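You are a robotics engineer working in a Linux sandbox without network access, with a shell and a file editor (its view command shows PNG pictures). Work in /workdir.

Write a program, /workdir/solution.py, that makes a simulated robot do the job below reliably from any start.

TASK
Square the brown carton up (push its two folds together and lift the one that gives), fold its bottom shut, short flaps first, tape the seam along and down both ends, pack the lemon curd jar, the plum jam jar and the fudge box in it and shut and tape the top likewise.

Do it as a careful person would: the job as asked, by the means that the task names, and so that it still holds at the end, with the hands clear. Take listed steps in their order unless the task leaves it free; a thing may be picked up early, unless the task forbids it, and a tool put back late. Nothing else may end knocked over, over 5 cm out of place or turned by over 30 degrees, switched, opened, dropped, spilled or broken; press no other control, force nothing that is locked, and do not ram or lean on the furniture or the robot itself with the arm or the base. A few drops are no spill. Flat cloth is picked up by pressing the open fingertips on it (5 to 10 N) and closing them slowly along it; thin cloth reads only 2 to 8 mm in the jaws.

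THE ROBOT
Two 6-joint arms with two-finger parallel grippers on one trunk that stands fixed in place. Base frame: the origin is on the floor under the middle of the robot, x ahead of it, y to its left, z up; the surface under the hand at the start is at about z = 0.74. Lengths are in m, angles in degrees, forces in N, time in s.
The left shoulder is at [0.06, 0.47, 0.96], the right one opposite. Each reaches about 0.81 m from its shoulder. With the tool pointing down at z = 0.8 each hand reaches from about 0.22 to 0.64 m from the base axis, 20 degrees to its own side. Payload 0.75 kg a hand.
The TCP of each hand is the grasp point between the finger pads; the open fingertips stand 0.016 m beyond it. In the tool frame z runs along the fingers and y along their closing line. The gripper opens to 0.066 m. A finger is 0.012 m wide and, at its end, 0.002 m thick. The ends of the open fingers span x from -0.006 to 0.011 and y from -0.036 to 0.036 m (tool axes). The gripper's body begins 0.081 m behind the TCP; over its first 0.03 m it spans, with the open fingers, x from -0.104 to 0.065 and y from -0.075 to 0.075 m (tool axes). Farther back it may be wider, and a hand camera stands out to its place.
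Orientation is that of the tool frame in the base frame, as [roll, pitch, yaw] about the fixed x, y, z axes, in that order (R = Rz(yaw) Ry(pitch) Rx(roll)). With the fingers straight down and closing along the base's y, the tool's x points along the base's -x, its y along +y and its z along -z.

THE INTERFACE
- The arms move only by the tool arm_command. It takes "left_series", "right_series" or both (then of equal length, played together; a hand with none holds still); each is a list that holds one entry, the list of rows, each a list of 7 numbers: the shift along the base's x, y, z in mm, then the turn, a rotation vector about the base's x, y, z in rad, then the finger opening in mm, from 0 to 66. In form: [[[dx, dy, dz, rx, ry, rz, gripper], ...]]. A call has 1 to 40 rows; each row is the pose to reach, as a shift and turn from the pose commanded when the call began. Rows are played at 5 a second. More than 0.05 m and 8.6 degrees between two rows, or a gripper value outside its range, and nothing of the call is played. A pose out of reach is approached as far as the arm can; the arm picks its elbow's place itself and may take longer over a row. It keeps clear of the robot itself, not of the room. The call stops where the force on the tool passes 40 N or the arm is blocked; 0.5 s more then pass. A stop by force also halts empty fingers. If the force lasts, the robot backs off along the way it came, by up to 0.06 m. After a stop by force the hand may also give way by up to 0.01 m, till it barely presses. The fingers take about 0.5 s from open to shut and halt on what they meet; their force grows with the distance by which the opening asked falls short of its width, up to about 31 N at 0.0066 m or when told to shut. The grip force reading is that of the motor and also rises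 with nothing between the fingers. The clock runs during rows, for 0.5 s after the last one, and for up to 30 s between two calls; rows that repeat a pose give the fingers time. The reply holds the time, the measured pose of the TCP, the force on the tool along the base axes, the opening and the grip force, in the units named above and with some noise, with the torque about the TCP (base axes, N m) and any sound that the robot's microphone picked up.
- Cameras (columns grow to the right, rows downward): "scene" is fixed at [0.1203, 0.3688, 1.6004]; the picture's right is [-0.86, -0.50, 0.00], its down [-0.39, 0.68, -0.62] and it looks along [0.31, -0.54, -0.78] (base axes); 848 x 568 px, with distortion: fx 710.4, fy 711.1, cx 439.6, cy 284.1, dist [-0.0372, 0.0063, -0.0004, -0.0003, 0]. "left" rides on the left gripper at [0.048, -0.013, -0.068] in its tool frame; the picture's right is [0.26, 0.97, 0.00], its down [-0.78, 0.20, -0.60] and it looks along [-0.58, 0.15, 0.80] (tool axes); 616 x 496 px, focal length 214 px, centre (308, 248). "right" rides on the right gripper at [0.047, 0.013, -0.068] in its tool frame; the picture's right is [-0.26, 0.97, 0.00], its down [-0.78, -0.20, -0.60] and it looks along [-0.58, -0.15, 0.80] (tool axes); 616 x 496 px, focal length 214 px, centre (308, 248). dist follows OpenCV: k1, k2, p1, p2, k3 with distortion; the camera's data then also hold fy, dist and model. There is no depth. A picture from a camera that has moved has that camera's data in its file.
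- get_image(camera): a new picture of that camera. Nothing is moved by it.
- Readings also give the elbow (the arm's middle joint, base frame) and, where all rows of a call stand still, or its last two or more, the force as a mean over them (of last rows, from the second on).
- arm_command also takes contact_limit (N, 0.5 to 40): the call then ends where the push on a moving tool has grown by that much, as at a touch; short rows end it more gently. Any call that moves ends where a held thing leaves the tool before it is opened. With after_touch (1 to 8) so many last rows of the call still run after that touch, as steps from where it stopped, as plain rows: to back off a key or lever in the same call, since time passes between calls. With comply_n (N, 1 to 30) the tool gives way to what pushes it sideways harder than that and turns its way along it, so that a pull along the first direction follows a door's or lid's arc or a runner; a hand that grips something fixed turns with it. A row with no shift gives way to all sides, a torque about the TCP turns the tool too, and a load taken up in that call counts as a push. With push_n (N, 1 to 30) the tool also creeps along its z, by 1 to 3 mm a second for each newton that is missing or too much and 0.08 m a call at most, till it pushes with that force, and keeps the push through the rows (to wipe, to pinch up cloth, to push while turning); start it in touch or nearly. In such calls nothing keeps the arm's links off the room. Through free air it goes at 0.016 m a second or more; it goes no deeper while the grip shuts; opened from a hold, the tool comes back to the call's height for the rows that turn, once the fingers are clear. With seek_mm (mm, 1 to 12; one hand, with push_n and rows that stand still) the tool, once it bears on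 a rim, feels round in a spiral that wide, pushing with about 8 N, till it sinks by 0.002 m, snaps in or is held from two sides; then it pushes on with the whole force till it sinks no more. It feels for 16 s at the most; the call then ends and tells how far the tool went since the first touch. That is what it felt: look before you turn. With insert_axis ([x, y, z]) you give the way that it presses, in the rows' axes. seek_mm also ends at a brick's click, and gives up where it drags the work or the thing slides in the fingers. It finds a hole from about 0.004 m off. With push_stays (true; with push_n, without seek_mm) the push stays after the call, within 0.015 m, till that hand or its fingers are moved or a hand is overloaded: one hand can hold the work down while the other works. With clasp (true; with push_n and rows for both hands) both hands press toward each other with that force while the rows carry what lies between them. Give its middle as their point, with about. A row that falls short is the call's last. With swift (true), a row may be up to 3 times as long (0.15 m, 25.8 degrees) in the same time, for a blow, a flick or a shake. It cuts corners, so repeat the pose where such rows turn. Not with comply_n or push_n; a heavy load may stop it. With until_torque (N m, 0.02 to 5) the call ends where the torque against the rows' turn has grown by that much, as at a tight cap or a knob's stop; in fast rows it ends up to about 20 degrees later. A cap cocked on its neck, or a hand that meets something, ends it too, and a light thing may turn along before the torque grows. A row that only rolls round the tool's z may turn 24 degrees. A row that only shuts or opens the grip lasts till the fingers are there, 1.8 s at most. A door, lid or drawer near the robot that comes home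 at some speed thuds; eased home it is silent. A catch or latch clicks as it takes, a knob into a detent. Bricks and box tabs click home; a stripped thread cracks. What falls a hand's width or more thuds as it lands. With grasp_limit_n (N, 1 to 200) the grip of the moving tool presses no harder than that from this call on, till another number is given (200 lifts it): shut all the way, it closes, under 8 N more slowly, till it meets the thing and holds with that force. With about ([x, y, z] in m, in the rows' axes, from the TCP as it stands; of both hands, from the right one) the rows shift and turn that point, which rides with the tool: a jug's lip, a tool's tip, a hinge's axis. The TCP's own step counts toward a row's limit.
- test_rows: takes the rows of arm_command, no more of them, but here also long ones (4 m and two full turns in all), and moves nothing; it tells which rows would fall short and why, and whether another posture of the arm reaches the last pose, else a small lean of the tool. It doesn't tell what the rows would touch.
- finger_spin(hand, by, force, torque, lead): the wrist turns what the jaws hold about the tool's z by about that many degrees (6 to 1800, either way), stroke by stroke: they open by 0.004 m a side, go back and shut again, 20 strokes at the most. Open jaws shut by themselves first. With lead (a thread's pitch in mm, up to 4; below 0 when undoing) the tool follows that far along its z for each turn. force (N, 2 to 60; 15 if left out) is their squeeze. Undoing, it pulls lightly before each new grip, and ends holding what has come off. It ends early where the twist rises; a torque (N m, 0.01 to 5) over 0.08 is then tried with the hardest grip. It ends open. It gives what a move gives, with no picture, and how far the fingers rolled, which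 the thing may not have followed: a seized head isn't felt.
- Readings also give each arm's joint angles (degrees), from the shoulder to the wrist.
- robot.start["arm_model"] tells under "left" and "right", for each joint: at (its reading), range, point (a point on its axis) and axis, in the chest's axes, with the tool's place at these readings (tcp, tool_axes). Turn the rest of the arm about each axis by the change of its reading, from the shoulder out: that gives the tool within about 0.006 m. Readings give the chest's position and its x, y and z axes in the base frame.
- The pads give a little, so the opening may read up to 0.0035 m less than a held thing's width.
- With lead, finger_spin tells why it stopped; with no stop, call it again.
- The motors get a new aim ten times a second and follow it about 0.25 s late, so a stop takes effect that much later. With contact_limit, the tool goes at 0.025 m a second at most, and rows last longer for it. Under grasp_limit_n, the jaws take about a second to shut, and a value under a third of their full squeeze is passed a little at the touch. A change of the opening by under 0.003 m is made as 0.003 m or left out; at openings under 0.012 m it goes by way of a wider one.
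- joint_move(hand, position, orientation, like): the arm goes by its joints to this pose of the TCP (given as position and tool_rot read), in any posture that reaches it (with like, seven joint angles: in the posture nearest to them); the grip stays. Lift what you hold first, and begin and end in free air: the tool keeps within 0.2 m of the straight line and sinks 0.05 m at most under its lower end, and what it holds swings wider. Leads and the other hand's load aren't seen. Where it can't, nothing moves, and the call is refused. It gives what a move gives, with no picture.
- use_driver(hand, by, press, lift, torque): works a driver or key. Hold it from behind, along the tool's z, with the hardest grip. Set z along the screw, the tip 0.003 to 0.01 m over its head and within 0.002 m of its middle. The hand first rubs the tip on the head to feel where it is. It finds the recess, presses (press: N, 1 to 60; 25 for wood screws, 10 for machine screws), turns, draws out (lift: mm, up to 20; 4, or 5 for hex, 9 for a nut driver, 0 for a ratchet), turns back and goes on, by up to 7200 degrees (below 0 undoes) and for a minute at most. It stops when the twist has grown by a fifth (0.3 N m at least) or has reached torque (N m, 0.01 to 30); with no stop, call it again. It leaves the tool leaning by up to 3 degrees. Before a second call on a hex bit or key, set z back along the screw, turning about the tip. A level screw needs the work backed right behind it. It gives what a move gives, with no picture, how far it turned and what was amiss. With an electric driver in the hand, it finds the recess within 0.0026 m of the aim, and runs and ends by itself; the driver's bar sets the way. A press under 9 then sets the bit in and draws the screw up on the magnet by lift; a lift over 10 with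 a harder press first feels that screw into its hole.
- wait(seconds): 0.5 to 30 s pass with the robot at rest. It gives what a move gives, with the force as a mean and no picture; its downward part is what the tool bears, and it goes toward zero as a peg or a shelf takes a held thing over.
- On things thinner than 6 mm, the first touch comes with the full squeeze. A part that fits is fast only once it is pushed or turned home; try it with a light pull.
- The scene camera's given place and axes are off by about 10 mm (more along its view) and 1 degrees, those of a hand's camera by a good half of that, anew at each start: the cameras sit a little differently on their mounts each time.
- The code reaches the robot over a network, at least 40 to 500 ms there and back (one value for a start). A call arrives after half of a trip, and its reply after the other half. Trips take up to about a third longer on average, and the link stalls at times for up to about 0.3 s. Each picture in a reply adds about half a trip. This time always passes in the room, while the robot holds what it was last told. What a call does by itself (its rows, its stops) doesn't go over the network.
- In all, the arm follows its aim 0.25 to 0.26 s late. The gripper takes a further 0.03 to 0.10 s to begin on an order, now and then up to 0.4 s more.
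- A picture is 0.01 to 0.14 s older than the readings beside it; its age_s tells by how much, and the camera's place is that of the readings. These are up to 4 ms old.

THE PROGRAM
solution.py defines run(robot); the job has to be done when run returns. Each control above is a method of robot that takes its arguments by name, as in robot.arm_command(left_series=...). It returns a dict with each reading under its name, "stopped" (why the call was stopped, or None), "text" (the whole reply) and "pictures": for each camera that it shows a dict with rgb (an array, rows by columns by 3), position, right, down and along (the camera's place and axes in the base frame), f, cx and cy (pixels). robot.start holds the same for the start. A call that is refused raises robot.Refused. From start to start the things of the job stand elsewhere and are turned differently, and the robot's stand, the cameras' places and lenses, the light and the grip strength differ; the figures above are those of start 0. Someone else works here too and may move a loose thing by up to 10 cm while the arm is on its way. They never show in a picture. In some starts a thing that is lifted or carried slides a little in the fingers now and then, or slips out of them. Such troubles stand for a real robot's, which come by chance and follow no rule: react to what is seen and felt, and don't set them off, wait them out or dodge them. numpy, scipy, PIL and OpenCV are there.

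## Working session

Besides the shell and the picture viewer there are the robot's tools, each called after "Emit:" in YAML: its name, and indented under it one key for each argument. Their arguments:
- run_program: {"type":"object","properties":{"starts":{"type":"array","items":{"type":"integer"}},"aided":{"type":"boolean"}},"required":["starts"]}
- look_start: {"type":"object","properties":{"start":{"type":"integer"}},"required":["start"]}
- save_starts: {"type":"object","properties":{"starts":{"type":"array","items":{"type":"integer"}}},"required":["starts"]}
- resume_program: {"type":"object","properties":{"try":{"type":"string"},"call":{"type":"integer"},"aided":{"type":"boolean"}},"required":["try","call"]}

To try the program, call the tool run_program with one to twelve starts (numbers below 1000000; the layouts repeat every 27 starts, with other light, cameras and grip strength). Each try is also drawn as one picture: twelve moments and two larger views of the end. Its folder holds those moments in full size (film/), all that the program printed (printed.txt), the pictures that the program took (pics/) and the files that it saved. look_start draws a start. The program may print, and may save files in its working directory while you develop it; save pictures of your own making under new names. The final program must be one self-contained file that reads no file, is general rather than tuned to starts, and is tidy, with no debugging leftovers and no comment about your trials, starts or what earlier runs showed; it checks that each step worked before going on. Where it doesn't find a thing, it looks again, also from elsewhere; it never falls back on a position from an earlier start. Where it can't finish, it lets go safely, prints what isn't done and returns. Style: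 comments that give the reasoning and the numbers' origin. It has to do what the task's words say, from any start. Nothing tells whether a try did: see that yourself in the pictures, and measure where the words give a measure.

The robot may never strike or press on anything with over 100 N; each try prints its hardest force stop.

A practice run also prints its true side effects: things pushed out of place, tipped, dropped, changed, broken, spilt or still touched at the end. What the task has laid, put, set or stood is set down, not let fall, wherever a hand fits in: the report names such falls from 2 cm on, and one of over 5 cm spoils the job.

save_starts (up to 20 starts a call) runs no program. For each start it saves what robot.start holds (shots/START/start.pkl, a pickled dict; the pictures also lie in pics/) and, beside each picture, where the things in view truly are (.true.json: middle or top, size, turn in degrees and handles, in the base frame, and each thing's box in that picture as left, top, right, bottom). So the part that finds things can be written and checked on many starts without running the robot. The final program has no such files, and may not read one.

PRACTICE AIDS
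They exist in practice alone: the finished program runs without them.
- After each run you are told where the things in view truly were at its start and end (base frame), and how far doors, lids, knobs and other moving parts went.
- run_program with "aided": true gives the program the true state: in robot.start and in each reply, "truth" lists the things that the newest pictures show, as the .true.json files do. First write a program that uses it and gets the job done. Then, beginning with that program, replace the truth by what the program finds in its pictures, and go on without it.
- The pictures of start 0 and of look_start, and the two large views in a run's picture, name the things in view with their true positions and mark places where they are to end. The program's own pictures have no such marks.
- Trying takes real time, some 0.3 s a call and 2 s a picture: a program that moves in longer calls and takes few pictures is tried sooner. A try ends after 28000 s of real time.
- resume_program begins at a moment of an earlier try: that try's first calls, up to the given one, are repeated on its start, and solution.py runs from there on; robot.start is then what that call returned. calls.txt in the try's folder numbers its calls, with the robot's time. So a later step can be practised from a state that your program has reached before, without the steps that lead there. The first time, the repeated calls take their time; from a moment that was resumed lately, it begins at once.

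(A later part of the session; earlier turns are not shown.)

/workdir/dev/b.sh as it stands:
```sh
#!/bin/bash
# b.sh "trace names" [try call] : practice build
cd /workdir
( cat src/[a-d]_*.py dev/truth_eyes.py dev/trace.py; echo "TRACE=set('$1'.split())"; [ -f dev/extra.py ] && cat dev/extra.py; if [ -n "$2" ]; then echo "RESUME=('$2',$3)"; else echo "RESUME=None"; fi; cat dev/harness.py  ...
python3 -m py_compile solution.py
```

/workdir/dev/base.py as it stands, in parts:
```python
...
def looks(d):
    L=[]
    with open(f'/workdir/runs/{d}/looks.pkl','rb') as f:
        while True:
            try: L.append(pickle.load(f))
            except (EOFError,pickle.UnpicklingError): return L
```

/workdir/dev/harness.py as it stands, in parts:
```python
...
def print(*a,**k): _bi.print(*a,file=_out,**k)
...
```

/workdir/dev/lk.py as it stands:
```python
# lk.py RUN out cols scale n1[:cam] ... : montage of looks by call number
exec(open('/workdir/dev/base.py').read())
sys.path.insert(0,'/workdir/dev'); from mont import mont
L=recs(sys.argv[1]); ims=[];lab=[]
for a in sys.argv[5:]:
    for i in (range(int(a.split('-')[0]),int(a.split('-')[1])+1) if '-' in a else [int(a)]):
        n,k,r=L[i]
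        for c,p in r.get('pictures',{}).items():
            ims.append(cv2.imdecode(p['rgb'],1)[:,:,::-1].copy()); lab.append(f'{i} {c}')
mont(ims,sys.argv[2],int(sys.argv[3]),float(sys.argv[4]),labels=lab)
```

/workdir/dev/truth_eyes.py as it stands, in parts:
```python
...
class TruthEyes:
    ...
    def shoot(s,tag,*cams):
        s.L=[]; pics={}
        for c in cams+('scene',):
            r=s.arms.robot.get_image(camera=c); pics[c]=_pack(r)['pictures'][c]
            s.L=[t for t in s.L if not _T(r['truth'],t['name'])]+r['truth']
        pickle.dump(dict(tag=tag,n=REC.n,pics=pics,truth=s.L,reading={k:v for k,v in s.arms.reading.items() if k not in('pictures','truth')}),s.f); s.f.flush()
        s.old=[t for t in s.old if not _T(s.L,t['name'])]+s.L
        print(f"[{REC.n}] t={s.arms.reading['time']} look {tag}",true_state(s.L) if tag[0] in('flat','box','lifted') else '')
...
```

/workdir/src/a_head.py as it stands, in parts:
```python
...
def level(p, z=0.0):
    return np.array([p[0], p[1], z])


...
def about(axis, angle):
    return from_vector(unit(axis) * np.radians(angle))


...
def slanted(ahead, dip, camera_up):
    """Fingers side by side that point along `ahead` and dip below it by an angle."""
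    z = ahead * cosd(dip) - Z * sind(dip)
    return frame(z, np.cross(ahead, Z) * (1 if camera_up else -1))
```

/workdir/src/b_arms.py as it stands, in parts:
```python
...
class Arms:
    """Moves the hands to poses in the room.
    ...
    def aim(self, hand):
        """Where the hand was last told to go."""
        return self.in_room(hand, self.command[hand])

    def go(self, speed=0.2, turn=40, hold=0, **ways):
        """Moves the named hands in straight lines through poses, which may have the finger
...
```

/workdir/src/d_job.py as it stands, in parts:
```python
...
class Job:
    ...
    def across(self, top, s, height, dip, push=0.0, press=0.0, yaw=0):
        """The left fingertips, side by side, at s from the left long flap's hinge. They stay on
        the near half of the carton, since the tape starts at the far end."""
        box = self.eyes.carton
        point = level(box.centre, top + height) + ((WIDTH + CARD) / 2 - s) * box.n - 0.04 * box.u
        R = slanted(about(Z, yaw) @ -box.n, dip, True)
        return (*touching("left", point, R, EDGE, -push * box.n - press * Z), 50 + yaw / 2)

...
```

```bash
cd /workdir && ls runs | tail -30 && grep -n "est \|roller\|grip" runs/070_start4/out.txt | cut -c1-170
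```

```text
054_start5
054_start6
054_start7
054_start8
054_start9
055_start11
055_start3
055_start4
055_start8
056_start11
057_start11
058_start11
059_start11
060_start11
061_start11
062_start11
063_start11
064_start11
065_start11
066_start11
067_start11
068_start11
069_start0
069_start11
069_start3
069_start4
070_start0
070_start11
070_start4
070_start7
105:     grip [ 0.043 -0.015  0.034] [ -2.862 -48.946  -1.008]
106:[194] tape est [ 305. -329.   94.] true [ 298. -332.   94.] lean 76 box [ 2. -0.] M 0.04 LF 18 q6 52
107:[195] tape est [ 305. -329.   36.] true [ 310. -333.   35.] lean 12 box [2. 0.] M -0.03 LF 18 q6 64
108:[196] tape est [152. -94.  37.] true [158. -88.  36.] lean 12 box [2. 0.] M -0.05 LF 19 q6 64
109:[197] tape est [153.   4.  17.] true [158.  11.  18.] lean 11 box [2. 0.] M 0.08 LF 19 q6 64
110:[200] t=297.5 look ('roller', 'taped') 
111:      roller error [7. 6. 1.]
112:[201] [134, 0, 10, 0, 0] est [139.   5.  -6.] true [137.   6.  -6.] lean 11 box [2. 0.] M 0.33 LF 18 q6 59
113:[202] [134, 0, 10, 0, 0] est [137.   3.  -1.] true [136.   3.  -1.] lean 11 box [2. 0.] M 0.19 LF 19 q6 59
114:[205] t=300.2 look ('roller', 'taped') 
115:      roller error [-2.  0. -1.]
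116:[206] [131, -52, 10, 0, 0] est [131.  -2. -53.] true [132.  -1. -53.] lean 11 box [2. 0.] M 0.23 LF 18 q6 50
117:[207] [119, -52, 10, -4, 0] est [109.  -2. -53.] true [119.  -4. -54.] lean 10 box [2. 2.] M -0.89 LF 18 q6 52
118:[208] [119, -40, 10, -4, 0] est [107.   1. -39.] true [120.  -3. -41.] lean 10 box [2. 2.] M -0.79 LF 18 q6 54 rip
119:[209] [119, -20, 10, -2, 0] est [109.   3. -24.] true [122.   2. -25.] lean 11 box [2. 2.] M -0.09 LF 20 q6 56
120:[210] [119, 0, 10, -2, 0] est [109.   2.   0.] true [119.   0.  -0.] lean 11 box [2. 2.] M -0.09 LF 18 q6 60
121:[211] [119, 16, 10, -2, 0] est [104.   3.  19.] true [104.   3.  18.] lean 8 box [2. 2.] M 0.08 LF 18 q6 63
122:[212] [99, 18, 15, 0, 0] est [99. -3. 21.] true [101.  -3.  21.] lean 17 box [2. 2.] M 0.32 LF 19 q6 54
123:[213] [97, 12, 15, 0, 4] est [98. -3. 11.] true [98. -4. 11.] lean 16 box [2. 2.] M 0.13 LF 18 q6 52 rip
124:[214] [70, 12, 20, 0, 4] est [72. -2. 11.] true [72. -1. 12.] lean 22 box [2. 2.] M -0.05 LF 19 q6 46 rip
125:[215] [40, 12, 25, 0, 4] est [38. -0. 10.] true [36.  1. 12.] lean 26 box [2. 2.] M -0.07 LF 19 q6 43 rip
126:[218] t=315.1 look ('roller', 'taped') 
127:      roller error [-2.  1.  2.]
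128:[219] tape est [38.  1. 10.] true [36.  1. 12.] lean 26 box [2. 2.] M -0.06 LF 21 q6 43
129:[220] [10, 12, 32, 0, 4] est [ 6.  2. 10.] true [ 2.  2. 12.] lean 32 box [2. 2.] M -0.13 LF 21 q6 42 rip
130:[221] [-20, 12, 40, 0, 4] est [-29.  -0.  11.] true [-35.   0.  12.] lean 38 box [2. 2.] M 0.21 LF 20 q6 47 rip
131:[224] t=322.5 look ('roller', 'taped') 
132:      roller error [-7.  1.  0.]
133:[225] [-50, 12, 48, 0, 4] est [-52.   0.  12.] true [-60.  -1.  12.] lean 45 box [2. 2.] M 0.07 LF 20 q6 53
134:[226] [-80, 12, 56, 0, 4] est [-75.  -3.  11.] true [-82.  -4.  12.] lean 54 box [2. 2.] M -0.21 LF 20 q6 62 rip
135:[229] t=327.0 look ('roller', 'taped') 
136:      roller error [-8. -1.  1.]
137:[230] [-100, 12, 58, 0, 3] est [-97.  -1.  12.] true [-104.   -1.   12.] lean 57 box [2. 2.] M -0.03 LF 21 q6 66
138:[231] [-119, 0, 58, 0, 2] est [-119.   -2.   -2.] true [-127.   -3.   -3.] lean 57 box [2. 2.] M 0.52 LF 20 q6 69
139:[232] [-121, -8, 58, 0, 0] est [-113.    0.    6.] true [-122.   -1.    4.] lean 59 box [2. 2.] M 0.53 LF 21 q6 70
140:[233] [-121, -8, 58, 0, 0] est [-118.    1.   -1.] true [-126.    1.   -3.] lean 60 box [2. 2.] M 0.52 LF 22 q6 70
141:[234] [-121, -8, 58, 0, 0] est [-121.    2.   -5.] true [-131.    1.   -8.] lean 59 box [2. 2.] M 0.56 LF 20 q6 70
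142:[235] [-119, -14, 58, 2, 0] est [-112.    2.   -6.] true [-122.   -2.  -10.] lean 60 box [2. 2.] M 0.33 LF 20 q6 70 rip
143:[236] [-119, -28, 58, 2, 0] est [-112.    6.   -7.] true [-122.   -2.  -11.] lean 64 box [2. 2.] M 0.15 LF 20 q6 69
144:[237] [-119, -42, 58, 2, 0] est [-113.    6.  -23.] true [-122.   -2.  -15.] lean 70 box [ 6. -2.] M -0.64 LF 20 q6 69
145:[238] [-119, -55, 58, 2, 0] est [-100.  -11.  -74.] true [-123.  -12.  -85.] lean 60 box [ 8. -1.] M 0.49 LF 21 q6 68 rip
146:[239] [-119, -55, 46, 1, 0] est [-100.   -5.  -78.] true [-123.   -4.  -87.] lean 47 box [ 8. -0.] M 0.10 LF 20 q6 57
147:[240] [-119, -55, 40, 1, 0] est [-101.   -4.  -68.] true [-125.   -3.  -76.] lean 41 box [ 8. -0.] M 0.17 LF 20 q6 52
148:[241] [-119, -55, 35, 1, 0] est [-103.   -1.  -60.] true [-128.    1.  -67.] lean 36 box [ 8. -0.] M 0.20 LF 21 q6 49
149:[242] [-119, -55, 30, 1, 0] est [-108.    1.  -58.] true [-132.    3.  -63.] lean 30 box [ 8. -1.] M 0.22 LF 21 q6 46
150:[243] tape est [ -43. -193.  129.] true [ -70. -193.  126.] lean 29 box [ 8. -0.] M 0.17 LF 20 q6 70 snap
151:[244] tape est [ -43. -194.  128.] true [ -74. -192.  125.] lean 28 box [ 8. -1.] M 0.16 LF -5 q6 70
275:     grip [ 0.047 -0.015  0.033] [ -1.99  -47.684  -1.191]
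276:[395] tape est [ 373. -242.  176.] true [ 366. -253.  175.] lean 74 box [1. 2.] M 0.05 LF 19 q6 52
277:[396] tape est [ 341. -289.   39.] true [ 342. -299.   39.] lean 12 box [1. 2.] M 0.05 LF 19 q6 41
278:[397] tape est [154. -94.  38.] true [155. -89.  39.] lean 12 box [1. 2.] M 0.21 LF 20 q6 41
279:[398] tape est [156.   5.  18.] true [159.   8.  20.] lean 12 box [1. 2.] M 0.15 LF 19 q6 40
280:[401] t=578.9 look ('roller', 'shut') 
281:      roller error [3. 4. 2.]
282:[402] [134, 0, 10, 0, 0] est [142.   6.  -2.] true [142.   7.  -2.] lean 12 box [1. 2.] M 0.30 LF 19 q6 37
283:[403] [134, 0, 10, 0, 0] est [137.   2.   0.] true [137.   3.  -0.] lean 12 box [1. 2.] M 0.28 LF 19 q6 36
284:[406] t=581.4 look ('roller', 'shut') 
285:      roller error [-1.  2. -0.]
286:[407] [131, -52, 10, 0, 0] est [133.   3. -36.] true [134.   4. -36.] lean 12 box [1. 2.] M 0.17 LF 19 q6 27
287:[408] [131, -52, 10, 0, 0] est [132.   2. -46.] true [133.   2. -46.] lean 12 box [1. 2.] M 0.21 LF 19 q6 25
288:[409] [131, -52, 10, 0, 0] est [131.   1. -50.] true [133.   0. -50.] lean 13 box [1. 2.] M 0.21 LF 20 q6 24
289:[410] [119, -52, 10, -4, 0] est [110.  -3. -56.] true [123.  -2. -57.] lean 11 box [1. 2.] M -0.91 LF 19 q6 26 rip
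290:[411] [119, -40, 10, -4, 0] est [109.  -6. -52.] true [122.  -6. -54.] lean 11 box [1. 2.] M -0.73 LF 19 q6 28
291:[412] [119, -20, 10, -2, 0] est [111.  -1. -31.] true [121.  -1. -32.] lean 11 box [1. 2.] M -0.13 LF 20 q6 32
292:[413] [119, 0, 10, -2, 0] est [112.  -1.  -5.] true [121.  -0.  -6.] lean 11 box [1. 2.] M -0.13 LF 19 q6 37
293:[414] [119, 16, 10, -2, 0] est [105.   3.  15.] true [109.   3.  14.] lean 9 box [1. 2.] M 0.05 LF 18 q6 40
294:[415] [99, 18, 15, 0, 0] est [97.  3. 26.] true [96.  3. 26.] lean 17 box [1. 2.] M 0.26 LF 20 q6 36
295:[416] [99, 18, 15, 0, 0] est [98.  0. 20.] true [99.  1. 20.] lean 17 box [1. 2.] M 0.22 LF 19 q6 35
296:[417] [97, 12, 15, 0, 4] est [97. -2. 14.] true [97. -1. 14.] lean 17 box [1. 2.] M 0.22 LF 19 q6 34 snap rip
297:[418] [70, 12, 20, 0, 4] est [72.  1. 14.] true [71.  2. 14.] lean 22 box [1. 2.] M -0.08 LF 19 q6 32 rip
298:[419] [40, 12, 25, 0, 4] est [37. -1. 15.] true [32.  1. 13.] lean 26 box [1. 2.] M 0.03 LF 20 q6 35 rip
299:[422] t=599.0 look ('roller', 'shut') 
300:      roller error [-5.  2. -1.]
301:[423] tape est [37.  1. 15.] true [30.  0. 13.] lean 25 box [1. 2.] M 0.03 LF 23 q6 36
302:[424] [10, 12, 32, 0, 4] est [ 1.  0. 16.] true [-6. -0. 13.] lean 30 box [1. 2.] M 0.30 LF 22 q6 42
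303:[425] [-20, 12, 40, 0, 4] est [-17.  -4.  16.] true [-22.  -4.  14.] lean 40 box [1. 2.] M 0.03 LF 22 q6 51 rip
304:[428] t=606.7 look ('roller', 'shut') 
305:      roller error [-6. -0. -2.]
306:[429] [-50, 12, 48, 0, 4] est [-48.  -0.  16.] true [-56.  -2.  12.] lean 47 box [1. 2.] M -0.18 LF 22 q6 61 rip
307:[430] [-80, 12, 56, 0, 4] est [-79.   0.  16.] true [-85.  -1.  13.] lean 55 box [1. 2.] M -0.22 LF 22 q6 70 rip
308:[433] t=611.3 look ('roller', 'shut') 
309:      roller error [-7.  0. -3.]
310:[434] [-100, 12, 58, 0, 3] est [-105.    1.   11.] true [-112.    0.   11.] lean 56 box [1. 2.] M 0.29 LF 22 q6 74
311:[435] [-119, 0, 58, 0, 2] est [-116.   -0.    2.] true [-124.    1.    1.] lean 56 box [1. 2.] M 0.53 LF 22 q6 75
312:[436] [-121, -8, 58, 0, 0] est [-114.    1.    7.] true [-120.    1.    7.] lean 60 box [1. 2.] M 0.57 LF 22 q6 76
313:[437] [-121, -8, 58, 0, 0] est [-117.    0.   -1.] true [-123.    2.   -1.] lean 60 box [1. 2.] M 0.50 LF 23 q6 77
314:[438] [-121, -8, 58, 0, 0] est [-120.    0.   -6.] true [-127.    0.   -6.] lean 60 box [1. 2.] M 0.54 LF 21 q6 77
315:[439] [-119, -14, 58, 2, 0] est [-113.    1.  -10.] true [-122.    1.  -14.] lean 60 box [1. 2.] M 0.66 LF 22 q6 76 rip
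316:[440] [-119, -28, 58, 2, 0] est [-111.    0.  -18.] true [-123.    0.  -24.] lean 60 box [1. 2.] M 0.71 LF 22 q6 76 rip
317:[441] [-119, -42, 58, 2, 0] est [-111.   -0.  -37.] true [-123.    0.  -44.] lean 60 box [1. 2.] M 0.58 LF 22 q6 76 rip
318:[442] [-119, -55, 58, 2, 0] est [-110.   -1.  -54.] true [-122.   -2.  -61.] lean 60 box [1. 2.] M 0.64 LF 22 q6 75 snap rip
319:[443] [-119, -55, 46, 1, 0] est [-109.   -0.  -74.] true [-122.   -3.  -80.] lean 48 box [1. 2.] M 0.36 LF 22 q6 65
320:[444] [-119, -55, 40, 1, 0] est [-108.   -0.  -64.] true [-124.   -1.  -70.] lean 41 box [1. 2.] M 0.38 LF 21 q6 60
321:[445] [-119, -55, 35, 1, 0] est [-109.    1.  -56.] true [-124.   -0.  -61.] lean 37 box [1. 2.] M 0.30 LF 22 q6 56
322:[446] [-119, -55, 30, 1, 0] est [-113.    2.  -56.] true [-130.    3.  -60.] lean 31 box [1. 2.] M 0.42 LF 22 q6 50
323:[447] tape est [ -41. -189.  132.] true [ -59. -187.  130.] lean 30 box [1. 2.] M 0.23 LF 22 q6 74 snap
324:[448] tape est [ -41. -189.  132.] true [ -59. -188.  129.] lean 30 box [1. 2.] M 0.23 LF -5 q6 74
```

```bash
cd /workdir && ls runs/070_start4 runs/070_start4/film | head -40; cat dev/base.py dev/mont.py; cat runs/070_start4/printed.txt | tail -30
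```

```text
runs/070_start4:
calls.txt
film
film.png
looks.pkl
out.txt
pics
printed.txt
rec.pkl
solution.py

runs/070_start4/film:
00_0s.png
01_61s.png
02_139s.png
03_276s.png
04_351s.png
05_401s.png
06_452s.png
07_486s.png
08_513s.png
09_568s.png
10_607s.png
11_660s.png
import sys,glob,pickle,json
exec(''.join(open(f).read() for f in sorted(glob.glob('/workdir/src/[a-d]_*.py'))))
np.set_printoptions(precision=3, suppress=True, linewidth=200)
def layout(K):
    D={}
    for c in ('scene','left','right'):
        for t in json.load(open(f'/workdir/shots/{K}/pics/000_{c}.true.json'))['things']: D[t['name']]=t
    return D
def recs(d):
    L=[]
    with open(f'/workdir/runs/{d}/rec.pkl','rb') as f:
        while True:
            try: L.append(pickle.load(f))
            except EOFError: return L
def looks(d):
    L=[]
    with open(f'/workdir/runs/{d}/looks.pkl','rb') as f:
        while True:
            try: L.append(pickle.load(f))
            except (EOFError,pickle.UnpicklingError): return L
import sys,cv2,numpy as np
def mont(files,out,cols=3,scale=1.0,crop=None,labels=None):
    ims=[]
    for i,f in enumerate(files):
        im=cv2.imread(f) if isinstance(f,str) else f
        if crop: im=im[crop[1]:crop[3],crop[0]:crop[2]]
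        im=cv2.resize(im,None,fx=scale,fy=scale,interpolation=cv2.INTER_AREA if scale<1 else cv2.INTER_CUBIC)
        t=labels[i] if labels else (f[-24:] if isinstance(f,str) else str(i))
        cv2.putText(im,t,(4,16),0,0.5,(0,255,255),1)
        ims.append(im)
    h=max(i.shape[0] for i in ims);w=max(i.shape[1] for i in ims)
    rows=(len(ims)+cols-1)//cols
    o=np.zeros((rows*h,cols*w,3),np.uint8)
    for i,im in enumerate(ims):
        o[i//cols*h:i//cols*h+im.shape[0],i%cols*w:i%cols*w+im.shape[1]]=im
    cv2.imwrite(out,o)
if __name__=='__main__':
    out=sys.argv[1];cols=int(sys.argv[2]);sc=float(sys.argv[3])
    mont(sys.argv[4:],out,cols,sc)
```

```bash
cd /workdir && cat dev/viz.py dev/calls.py dev/tt.py | head -120; python3 - <<'E'
import pickle
L=[]
with open('/workdir/runs/070_start4/looks.pkl','rb') as f:
    while True:
        try: L.append(pickle.load(f))
        except EOFError: break
for i,l in enumerate(L): print(i,l['n'],l['tag'],list(l['pics']),end=' | ')
print()
for t in L[-1]['truth']: print(t)
E
```

```text
import json,cv2,numpy as np
def loadcam(f):
    d=json.load(open(f.replace('.png','.json')))
    d={k:(np.array(v,float) if isinstance(v,list) else v) for k,v in d.items()}
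    d['rgb']=cv2.imread(f)[:,:,::-1].copy(); return d
def proj(c,P):
    P=np.atleast_2d(P)-c['position']; z=P@c['along']; x=P@c['right']/z; y=P@c['down']/z
    if 'dist' in c:
        k1,k2,p1,p2,k3=c['dist']; r=x*x+y*y; g=1+k1*r+k2*r*r+k3*r**3
        x,y=x*g+2*p1*x*y+p2*(r+2*x*x),y*g+p1*(r+2*y*y)+2*p2*x*y
    return np.stack([c['cx']+c['f']*x,c['cy']+c.get('fy',c['f'])*y],-1)
exec(open('/workdir/dev/base.py').read())
L=recs(sys.argv[1]); a,b=int(sys.argv[2]),int(sys.argv[3])
for i,(n,k,r) in enumerate(L):
    if a<=i<=b and n!='get_image':
        o=f"{i} t{r['time']} "
        for h in SIDE:
            if h+'_series' in k or n!='arm_command': o+=f"{h[0]} {np.round(np.array(r[h+'_position'])*1000)} w{1000*r[h+'_gripper_width']:.1f} f{r[h+'_finger_force']} F{np.round(r[h+'_wrist_force'])} q{np.round(r[h+'_joint angles']).astype(int)} "
        print(o,r.get('stopped') or '',*[l for l in r['text'].splitlines() if l.startswith('heard')])
exec(open('/workdir/dev/base.py').read())
L=recs(sys.argv[1]); a,b=int(sys.argv[2]),int(sys.argv[3]); key=sys.argv[4] if len(sys.argv)>4 else 'carton'
for i,(n,k,r) in enumerate(L):
    if a<=i<=b:
        print(i,n,k.get('camera',''),[(h,r.get(h+'_position'),r.get(h+'_tool_rot')) for h in SIDE] if n!='get_image' else '')
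        for t in r.get('truth',[]):
            if key in t['name'] and 'flap' not in t['name']: print('    ',t['name'],t.get('centre',t.get('top')),t.get('yaw'),t.get('tilt'),t.get('now'))
0 4 ('survey',) ['left', 'right', 'scene'] | 1 8 ('good', 'plum jam jar') ['right', 'scene'] | 2 11 ('good', 'plum jam jar') ['right', 'scene'] | 3 25 ('good', 'plum jam jar') ['right', 'scene'] | 4 28 ('good', 'lemon curd jar') ['right', 'scene'] | 5 31 ('good', 'lemon curd jar') ['right', 'scene'] | 6 44 ('good', 'lemon curd jar') ['right', 'scene'] | 7 47 ('good', 'fudge box') ['left', 'scene'] | 8 50 ('good', 'fudge box') ['left', 'scene'] | 9 63 ('good', 'fudge box') ['left', 'scene'] | 10 67 ('good', 'fudge box') ['right', 'scene'] | 11 70 ('good', 'fudge box') ['right', 'scene'] | 12 85 ('good', 'fudge box') ['right', 'scene'] | 13 93 ('flat',) ['right', 'scene'] | 14 100 ('flat',) ['right', 'scene'] | 15 104 ('flat',) ['left', 'right', 'scene'] | 16 127 ('box', 'lying') ['left', 'right', 'scene'] | 17 132 ('box', 'lying') ['left', 'right', 'scene'] | 18 136 ('lifted', 'lying') ['scene'] | 19 138 ('lifted', 'lying') ['scene'] | 20 145 ('box', 'bottom up') ['left', 'right', 'scene'] | 21 158 ('box', 'creased') ['left', 'right', 'scene'] | 22 161 ('box', 'creased') ['right', 'scene'] | 23 170 ('box', 'creased') ['left', 'right', 'scene'] | 24 182 ('gun',) ['right', 'scene'] | 25 185 ('gun',) ['right', 'scene'] | 26 193 ('held',) ['right', 'scene'] | 27 200 ('roller', 'taped') ['left', 'right', 'scene'] | 28 205 ('roller', 'taped') ['left', 'right', 'scene'] | 29 218 ('roller', 'taped') ['left', 'right', 'scene'] | 30 224 ('roller', 'taped') ['left', 'right', 'scene'] | 31 229 ('roller', 'taped') ['left', 'right', 'scene'] | 32 253 ('gun',) ['right', 'scene'] | 33 258 ('box', 'taped')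 ['left', 'right', 'scene'] | 34 262 ('lifted', 'taped') ['scene'] | 35 264 ('lifted', 'taped') ['scene'] | 36 270 ('box', 'on end') ['left', 'right', 'scene'] | 37 274 ('lifted', 'on end') ['scene'] | 38 276 ('lifted', 'on end') ['scene'] | 39 283 ('box', 'upright') ['left', 'right', 'scene'] | 40 287 ('box', 'spread') ['left', 'right', 'scene'] | 41 291 ('good', 'fudge box') ['right', 'scene'] | 42 294 ('good', 'fudge box') ['right', 'scene'] | 43 302 ('box', 'spread') ['right', 'scene'] | 44 311 ('packed', 'fudge box') ['right', 'scene'] | 45 314 ('good', 'lemon curd jar') ['right', 'scene'] | 46 317 ('good', 'lemon curd jar') ['right', 'scene'] | 47 325 ('box', 'spread') ['right', 'scene'] | 48 334 ('packed', 'lemon curd jar') ['right', 'scene'] | 49 337 ('good', 'plum jam jar') ['right', 'scene'] | 50 340 ('good', 'plum jam jar') ['right', 'scene'] | 51 349 ('box', 'spread') ['right', 'scene'] | 52 357 ('packed', 'plum jam jar') ['right', 'scene'] | 53 361 ('box', 'spread') ['left', 'right', 'scene'] | 54 374 ('box', 'half shut') ['right', 'scene'] | 55 383 ('gun',) ['right', 'scene'] | 56 386 ('gun',) ['right', 'scene'] | 57 394 ('held',) ['right', 'scene'] | 58 401 ('roller', 'shut') ['left', 'right', 'scene'] | 59 406 ('roller', 'shut') ['left', 'right', 'scene'] | 60 422 ('roller', 'shut') ['left', 'right', 'scene'] | 61 428 ('roller', 'shut') ['left', 'right', 'scene'] | 62 433 ('roller', 'shut') ['left', 'right', 'scene'] | 63 457 ('gun',) ['right', 'scene'] | 
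{'name': 'brown carton', 'centre': [0.353, -0.149, 0.79], 'size': [0.21, 0.096, 0.004], 'yaw': 150.0, 'tilt': 90, 'foot_top_z': [0.742, 0.838]}
{'name': 'red tape gun', 'centre': [0.426, -0.48, 0.769], 'size': [0.307, 0.125, 0.058], 'yaw': 17.0, 'tilt': 0, 'foot_top_z': [0.74, 0.798], 'handles': [[0.342, -0.524, 0.769]]}
{'name': 'brown carton back top flap', 'centre': [0.406, -0.046, 0.838], 'handles': [[0.391, -0.072, 0.838]], 'moves': 'turns', 'axis': [0.86, -0.5, 0.0], 'pivot': [0.425, -0.013, 0.838], 'now': 90.3, 'shut_open': [90.0, 0.0]}
{'name': 'brown carton back wall', 'centre': [0.425, -0.013, 0.79], 'moves': 'turns', 'axis': [0.0, 0.0, -1.0], 'pivot': [0.333, 0.038, 0.79], 'now': 92.6, 'shut_open': [90.0, 0.0]}
{'name': 'brown carton right top flap', 'centre': [0.331, -0.045, 0.834], 'handles': [[0.357, -0.059, 0.834]], 'moves': 'turns', 'axis': [0.47, 0.89, 0.0], 'pivot': [0.297, -0.027, 0.834], 'now': 90.0, 'shut_open': [90.0, 0.0]}
{'name': 'brown carton left top flap', 'centre': [0.448, -0.117, 0.83], 'handles': [[0.422, -0.103, 0.827]], 'moves': 'turns', 'axis': [-0.47, -0.89, 0.0], 'pivot': [0.481, -0.135, 0.834], 'now': 96.3, 'shut_open': [90.0, 0.0]}
{'name': 'brown carton front top flap', 'centre': [0.372, -0.116, 0.838], 'handles': [[0.387, -0.09, 0.838]], 'moves': 'turns', 'axis': [-0.86, 0.5, 0.0], 'pivot': [0.353, -0.149, 0.838], 'now': 90.2, 'shut_open': [90.0, 0.0]}
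{'name': 'brown carton right wall', 'centre': [0.297, -0.027, 0.79], 'moves': 'turns', 'axis': [0.0, 0.0, -1.0], 'pivot': [0.263, -0.094, 0.79], 'now': 87.4, 'shut_open': [90.0, 0.0]}
{'name': 'brown carton left wall', 'centre': [0.481, -0.135, 0.79], 'moves': 'turns', 'axis': [0.0, 0.0, -1.0], 'pivot': [0.515, -0.068, 0.79], 'now': 87.4, 'shut_open': [90.0, 0.0]}
{'name': 'brown carton front bottom flap', 'centre': [0.372, -0.116, 0.742], 'handles': [[0.417, -0.107, 0.742]], 'moves': 'turns', 'axis': [0.86, -0.5, 0.0], 'pivot': [0.353, -0.149, 0.742], 'now': 90.0, 'shut_open': [90.0, 0.0]}
```

View /workdir/runs/070_start4/film.png

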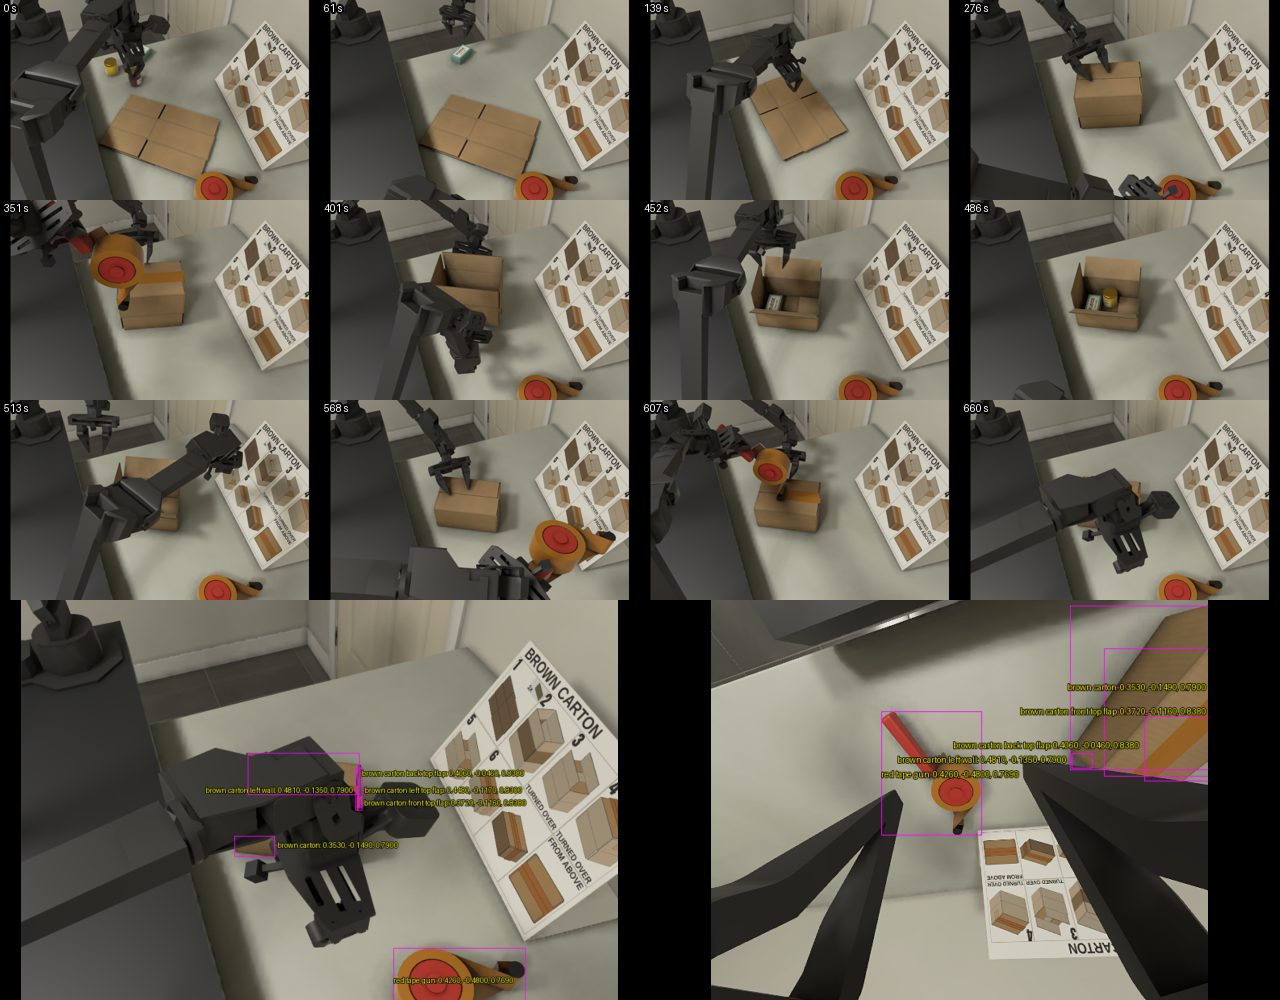

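```bash
cd /workdir && python3 dev/lk.py 070_start4 v/a.png 3 0.85 198 203 216 222 227 256 399 404 420 426 431 255
```

```text
(no output)
```

View /workdir/v/a.png

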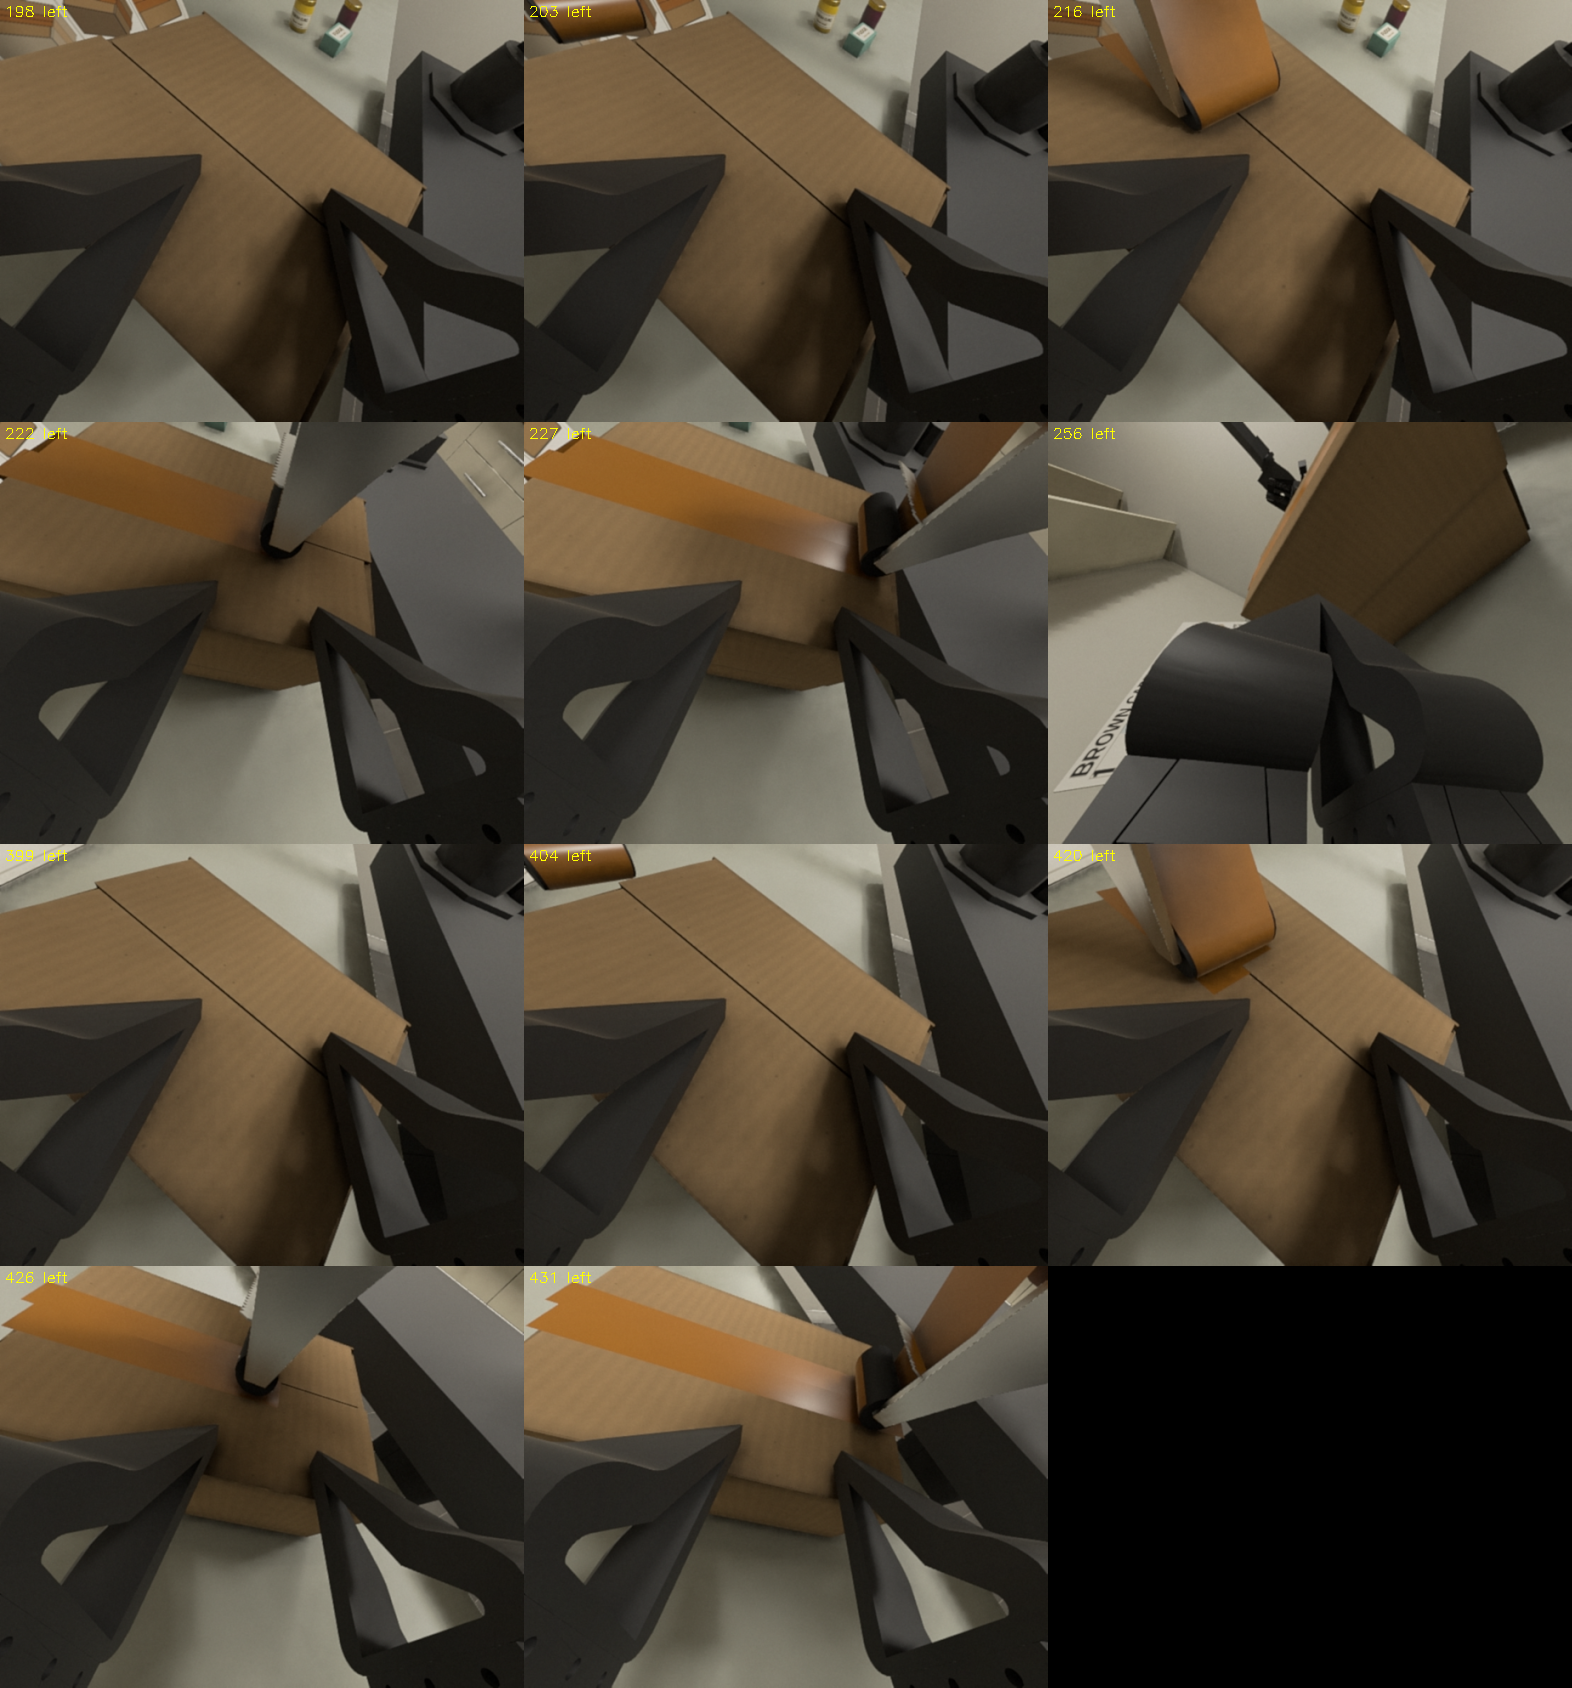

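```bash
cd /workdir && cat > dev/extra.py <<'E'
_p2=Arms.play
def _hook(s,rows,**kw):
    _p2(s,rows,**kw)
    if REC.n==237:
        Arms.play=_p2
        JOB.eyes.shoot(('stuck',),'left','right')
        box=JOB.eyes.carton
        s.go(left=[JOB.across(0.9145,0.02,0.03,28)])
        for d,h,back,yaw in ((-0.105,-0.03,0.075,-15),(-0.12,-0.04,0.05,0)):
            R=slanted(about(Z,yaw)@-box.n,-5,True)
            s.go(0.1,left=[(s.aim('left')[0]+0.07*box.n,s.aim('left')[1]),(level(box.centre,0.9145+h)+d*box.u+(0.09+back)*box.n,R,66)])
            JOB.eyes.shoot(('stuck',),'left')
        raise SystemExit
Arms.play=_hook
E
bash dev/b.sh "$(cat dev/tr)" 070_start4 237
```

```text
(no output)
```

Emit:
resume_program:
  try: "070_start4"
  call: 237
  aided: true

```text
start 4: the program ran to its end; ended at 348 s after 10 calls; force stops 0; side effects: gift gun is still touched; picture: runs/071_start4/film.png
truly, at the start (base frame, m): brown carton middle [0.341, -0.131, 0.742], turned -44.0 degrees; lemon curd jar middle [0.315, 0.182, 0.772], turned -136.0 degrees; brown carton inside top [0.312, -0.161, 0.818], turned -44.0 degrees; plum jam jar middle [0.387, 0.087, 0.772], turned 77.0 degrees; fudge box middle [0.463, 0.229, 0.757], turned 36.0 degrees; brown carton left wall middle [0.319, -0.11, 0.748], turned to 2.0 degrees (shut 90.0, open 0.0); brown carton left bottom flap middle [0.262, -0.169, 0.748], turned to 0.0 degrees (shut 90.0, open 0.0); brown carton left top flap middle [0.377, -0.051, 0.748], turned to 0.0 degrees (shut 90.0, open 0.0); brown carton front bottom flap middle [0.281, -0.193, 0.742], turned to 0.0 degrees (shut 90.0, open 0.0); brown carton front top flap middle [0.401, -0.069, 0.742], turned to 0.0 degrees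 (shut 90.0, open 0.0); brown carton back wall middle [0.449, -0.235, 0.751], turned to 178.0 degrees (shut 90.0, open 0.0); brown carton back bottom flap middle [0.389, -0.297, 0.751], turned to 0.0 degrees (shut 90.0, open 0.0); brown carton back top flap middle [0.509, -0.173, 0.751], turned to 0.0 degrees (shut 90.0, open 0.0); red tape gun middle [0.422, -0.47, 0.769], turned 20.0 degrees
truly, at the end (base frame, m): brown carton middle [0.382, -0.155, 0.864], turned -16.0 degrees; brown carton inside top [0.403, -0.081, 0.906], turned -16.0 degrees; red tape gun middle [0.197, -0.019, 0.969], turned -20.0 degrees; brown carton back wall middle [0.431, -0.009, 0.864], turned to 92.6 degrees (shut 90.0, open 0.0); brown carton left wall middle [0.304, -0.052, 0.864], turned to 87.4 degrees (shut 90.0, open 0.0); brown carton left bottom flap middle [0.34, -0.064, 0.903], turned to 97.5 degrees (shut 90.0, open 0.0); brown carton back bottom flap middle [0.421, -0.046, 0.912], turned to 90.4 degrees (shut 90.0, open 0.0); brown carton back top flap middle [0.432, -0.009, 0.778], turned to -1.1 degrees (shut 90.0, open 0.0); brown carton left top flap middle [0.304, -0.052, 0.782], turned to 0.0 degrees (shut 90.0, open 0.0); brown carton front bottom flap middle [0.392, -0.118, 0.912], turned to 90.4 degrees (shut 90.0, open 0.0); brown carton right bottom flap middle [0.473, -0.1, 0.904], turned to 95.7 degrees (shut 90.0, open 0.0); brown carton right wall middle [0.509, -0.112, 0.864], turned to 87.4 degrees (shut 90.0, open 0.0); brown carton front top flap middle [0.382, -0.154, 0.778], turned to 1.5 degrees (shut 90.0, open 0.0); brown carton right top flap middle [0.509, -0.113, 0.782], turned to 0.0 degrees (shut 90.0, open 0.0)
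truly, parts that move: brown carton left wall turns from 90 (shut) to 0 (open) degrees: 2 at the start, 2 to 135.1 on the way, 87.4 at the end; brown carton left bottom flap turns from 90 (shut) to 0 (open) degrees: 0 at the start, 0 to 169.1 on the way, 97.5 at the end; brown carton left top flap turns from 90 (shut) to 0 (open) degrees: 0 at the start, 0 to 0 on the way, 0 at the end; brown carton front bottom flap turns from 90 (shut) to 0 (open) degrees: 0 at the start, -3.7 to 90.5 on the way, 90.4 at the end; brown carton front top flap turns from 90 (shut) to 0 (open) degrees: 0 at the start, -0.4 to 3.2 on the way, 1.5 at the end; brown carton back wall turns from 90 (shut) to 0 (open) degrees: 178 at the start, 45 to 178 on the way, 92.6 at the end; brown carton back bottom flap turns from 90 (shut) to 0 (open) degrees: 0 at the start, 0 to 90.5 on the way, 90.4 at the end; brown carton back top flap turns from 90 (shut) to 0 (open) degrees: 0 at the start, -1.9 to 1.8 on the way, -1.1 at the end
```

```bash
cd /workdir && tail -12 runs/071_start4/out.txt | cut -c1-200; python3 dev/lk.py 071_start4 v/a.png 2 1.1 238-247
```

```text
[233] [-121, -8, 58, 0, 0] est [-118.    1.   -1.] true [-126.    1.   -3.] lean 60 box [2. 2.] M 0.52 LF 22 q6 70
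[234] [-121, -8, 58, 0, 0] est [-121.    2.   -5.] true [-131.    1.   -8.] lean 59 box [2. 2.] M 0.56 LF 20 q6 70
[235] [-119, -14, 58, 2, 0] est [-112.    2.   -6.] true [-122.   -2.  -10.] lean 60 box [2. 2.] M 0.33 LF 20 q6 70 rip
[236] [-119, -28, 58, 2, 0] est [-112.    6.   -7.] true [-122.   -2.  -11.] lean 64 box [2. 2.] M 0.15 LF 20 q6 69
======== live from here
[237] [-119, -42, 58, 2, 0] est [-113.    6.  -23.] true [-122.   -2.  -15.] lean 70 box [ 6. -2.] M -0.64 LF 20 q6 69
[240] t=336.3 look ('stuck',) 
[241] [-119, -42, 58, 2, 0] est [-96.  -6. -48.] true [-122.   -8.  -58.] lean 60 box [13. -1.] M 0.30 LF -3 q6 69
[242] [-119, -42, 58, 2, 0] est [-96.  -7. -49.] true [-122.   -6.  -59.] lean 60 box [14. -2.] M 0.32 LF 2 q6 69
[244] t=344.6 look ('stuck',) 
[245] [-119, -42, 58, 2, 0] est [-95.  -7. -49.] true [-121.   -5.  -59.] lean 60 box [14. -2.] M 0.28 LF -7 q6 69
[247] t=347.3 look ('stuck',) 
```

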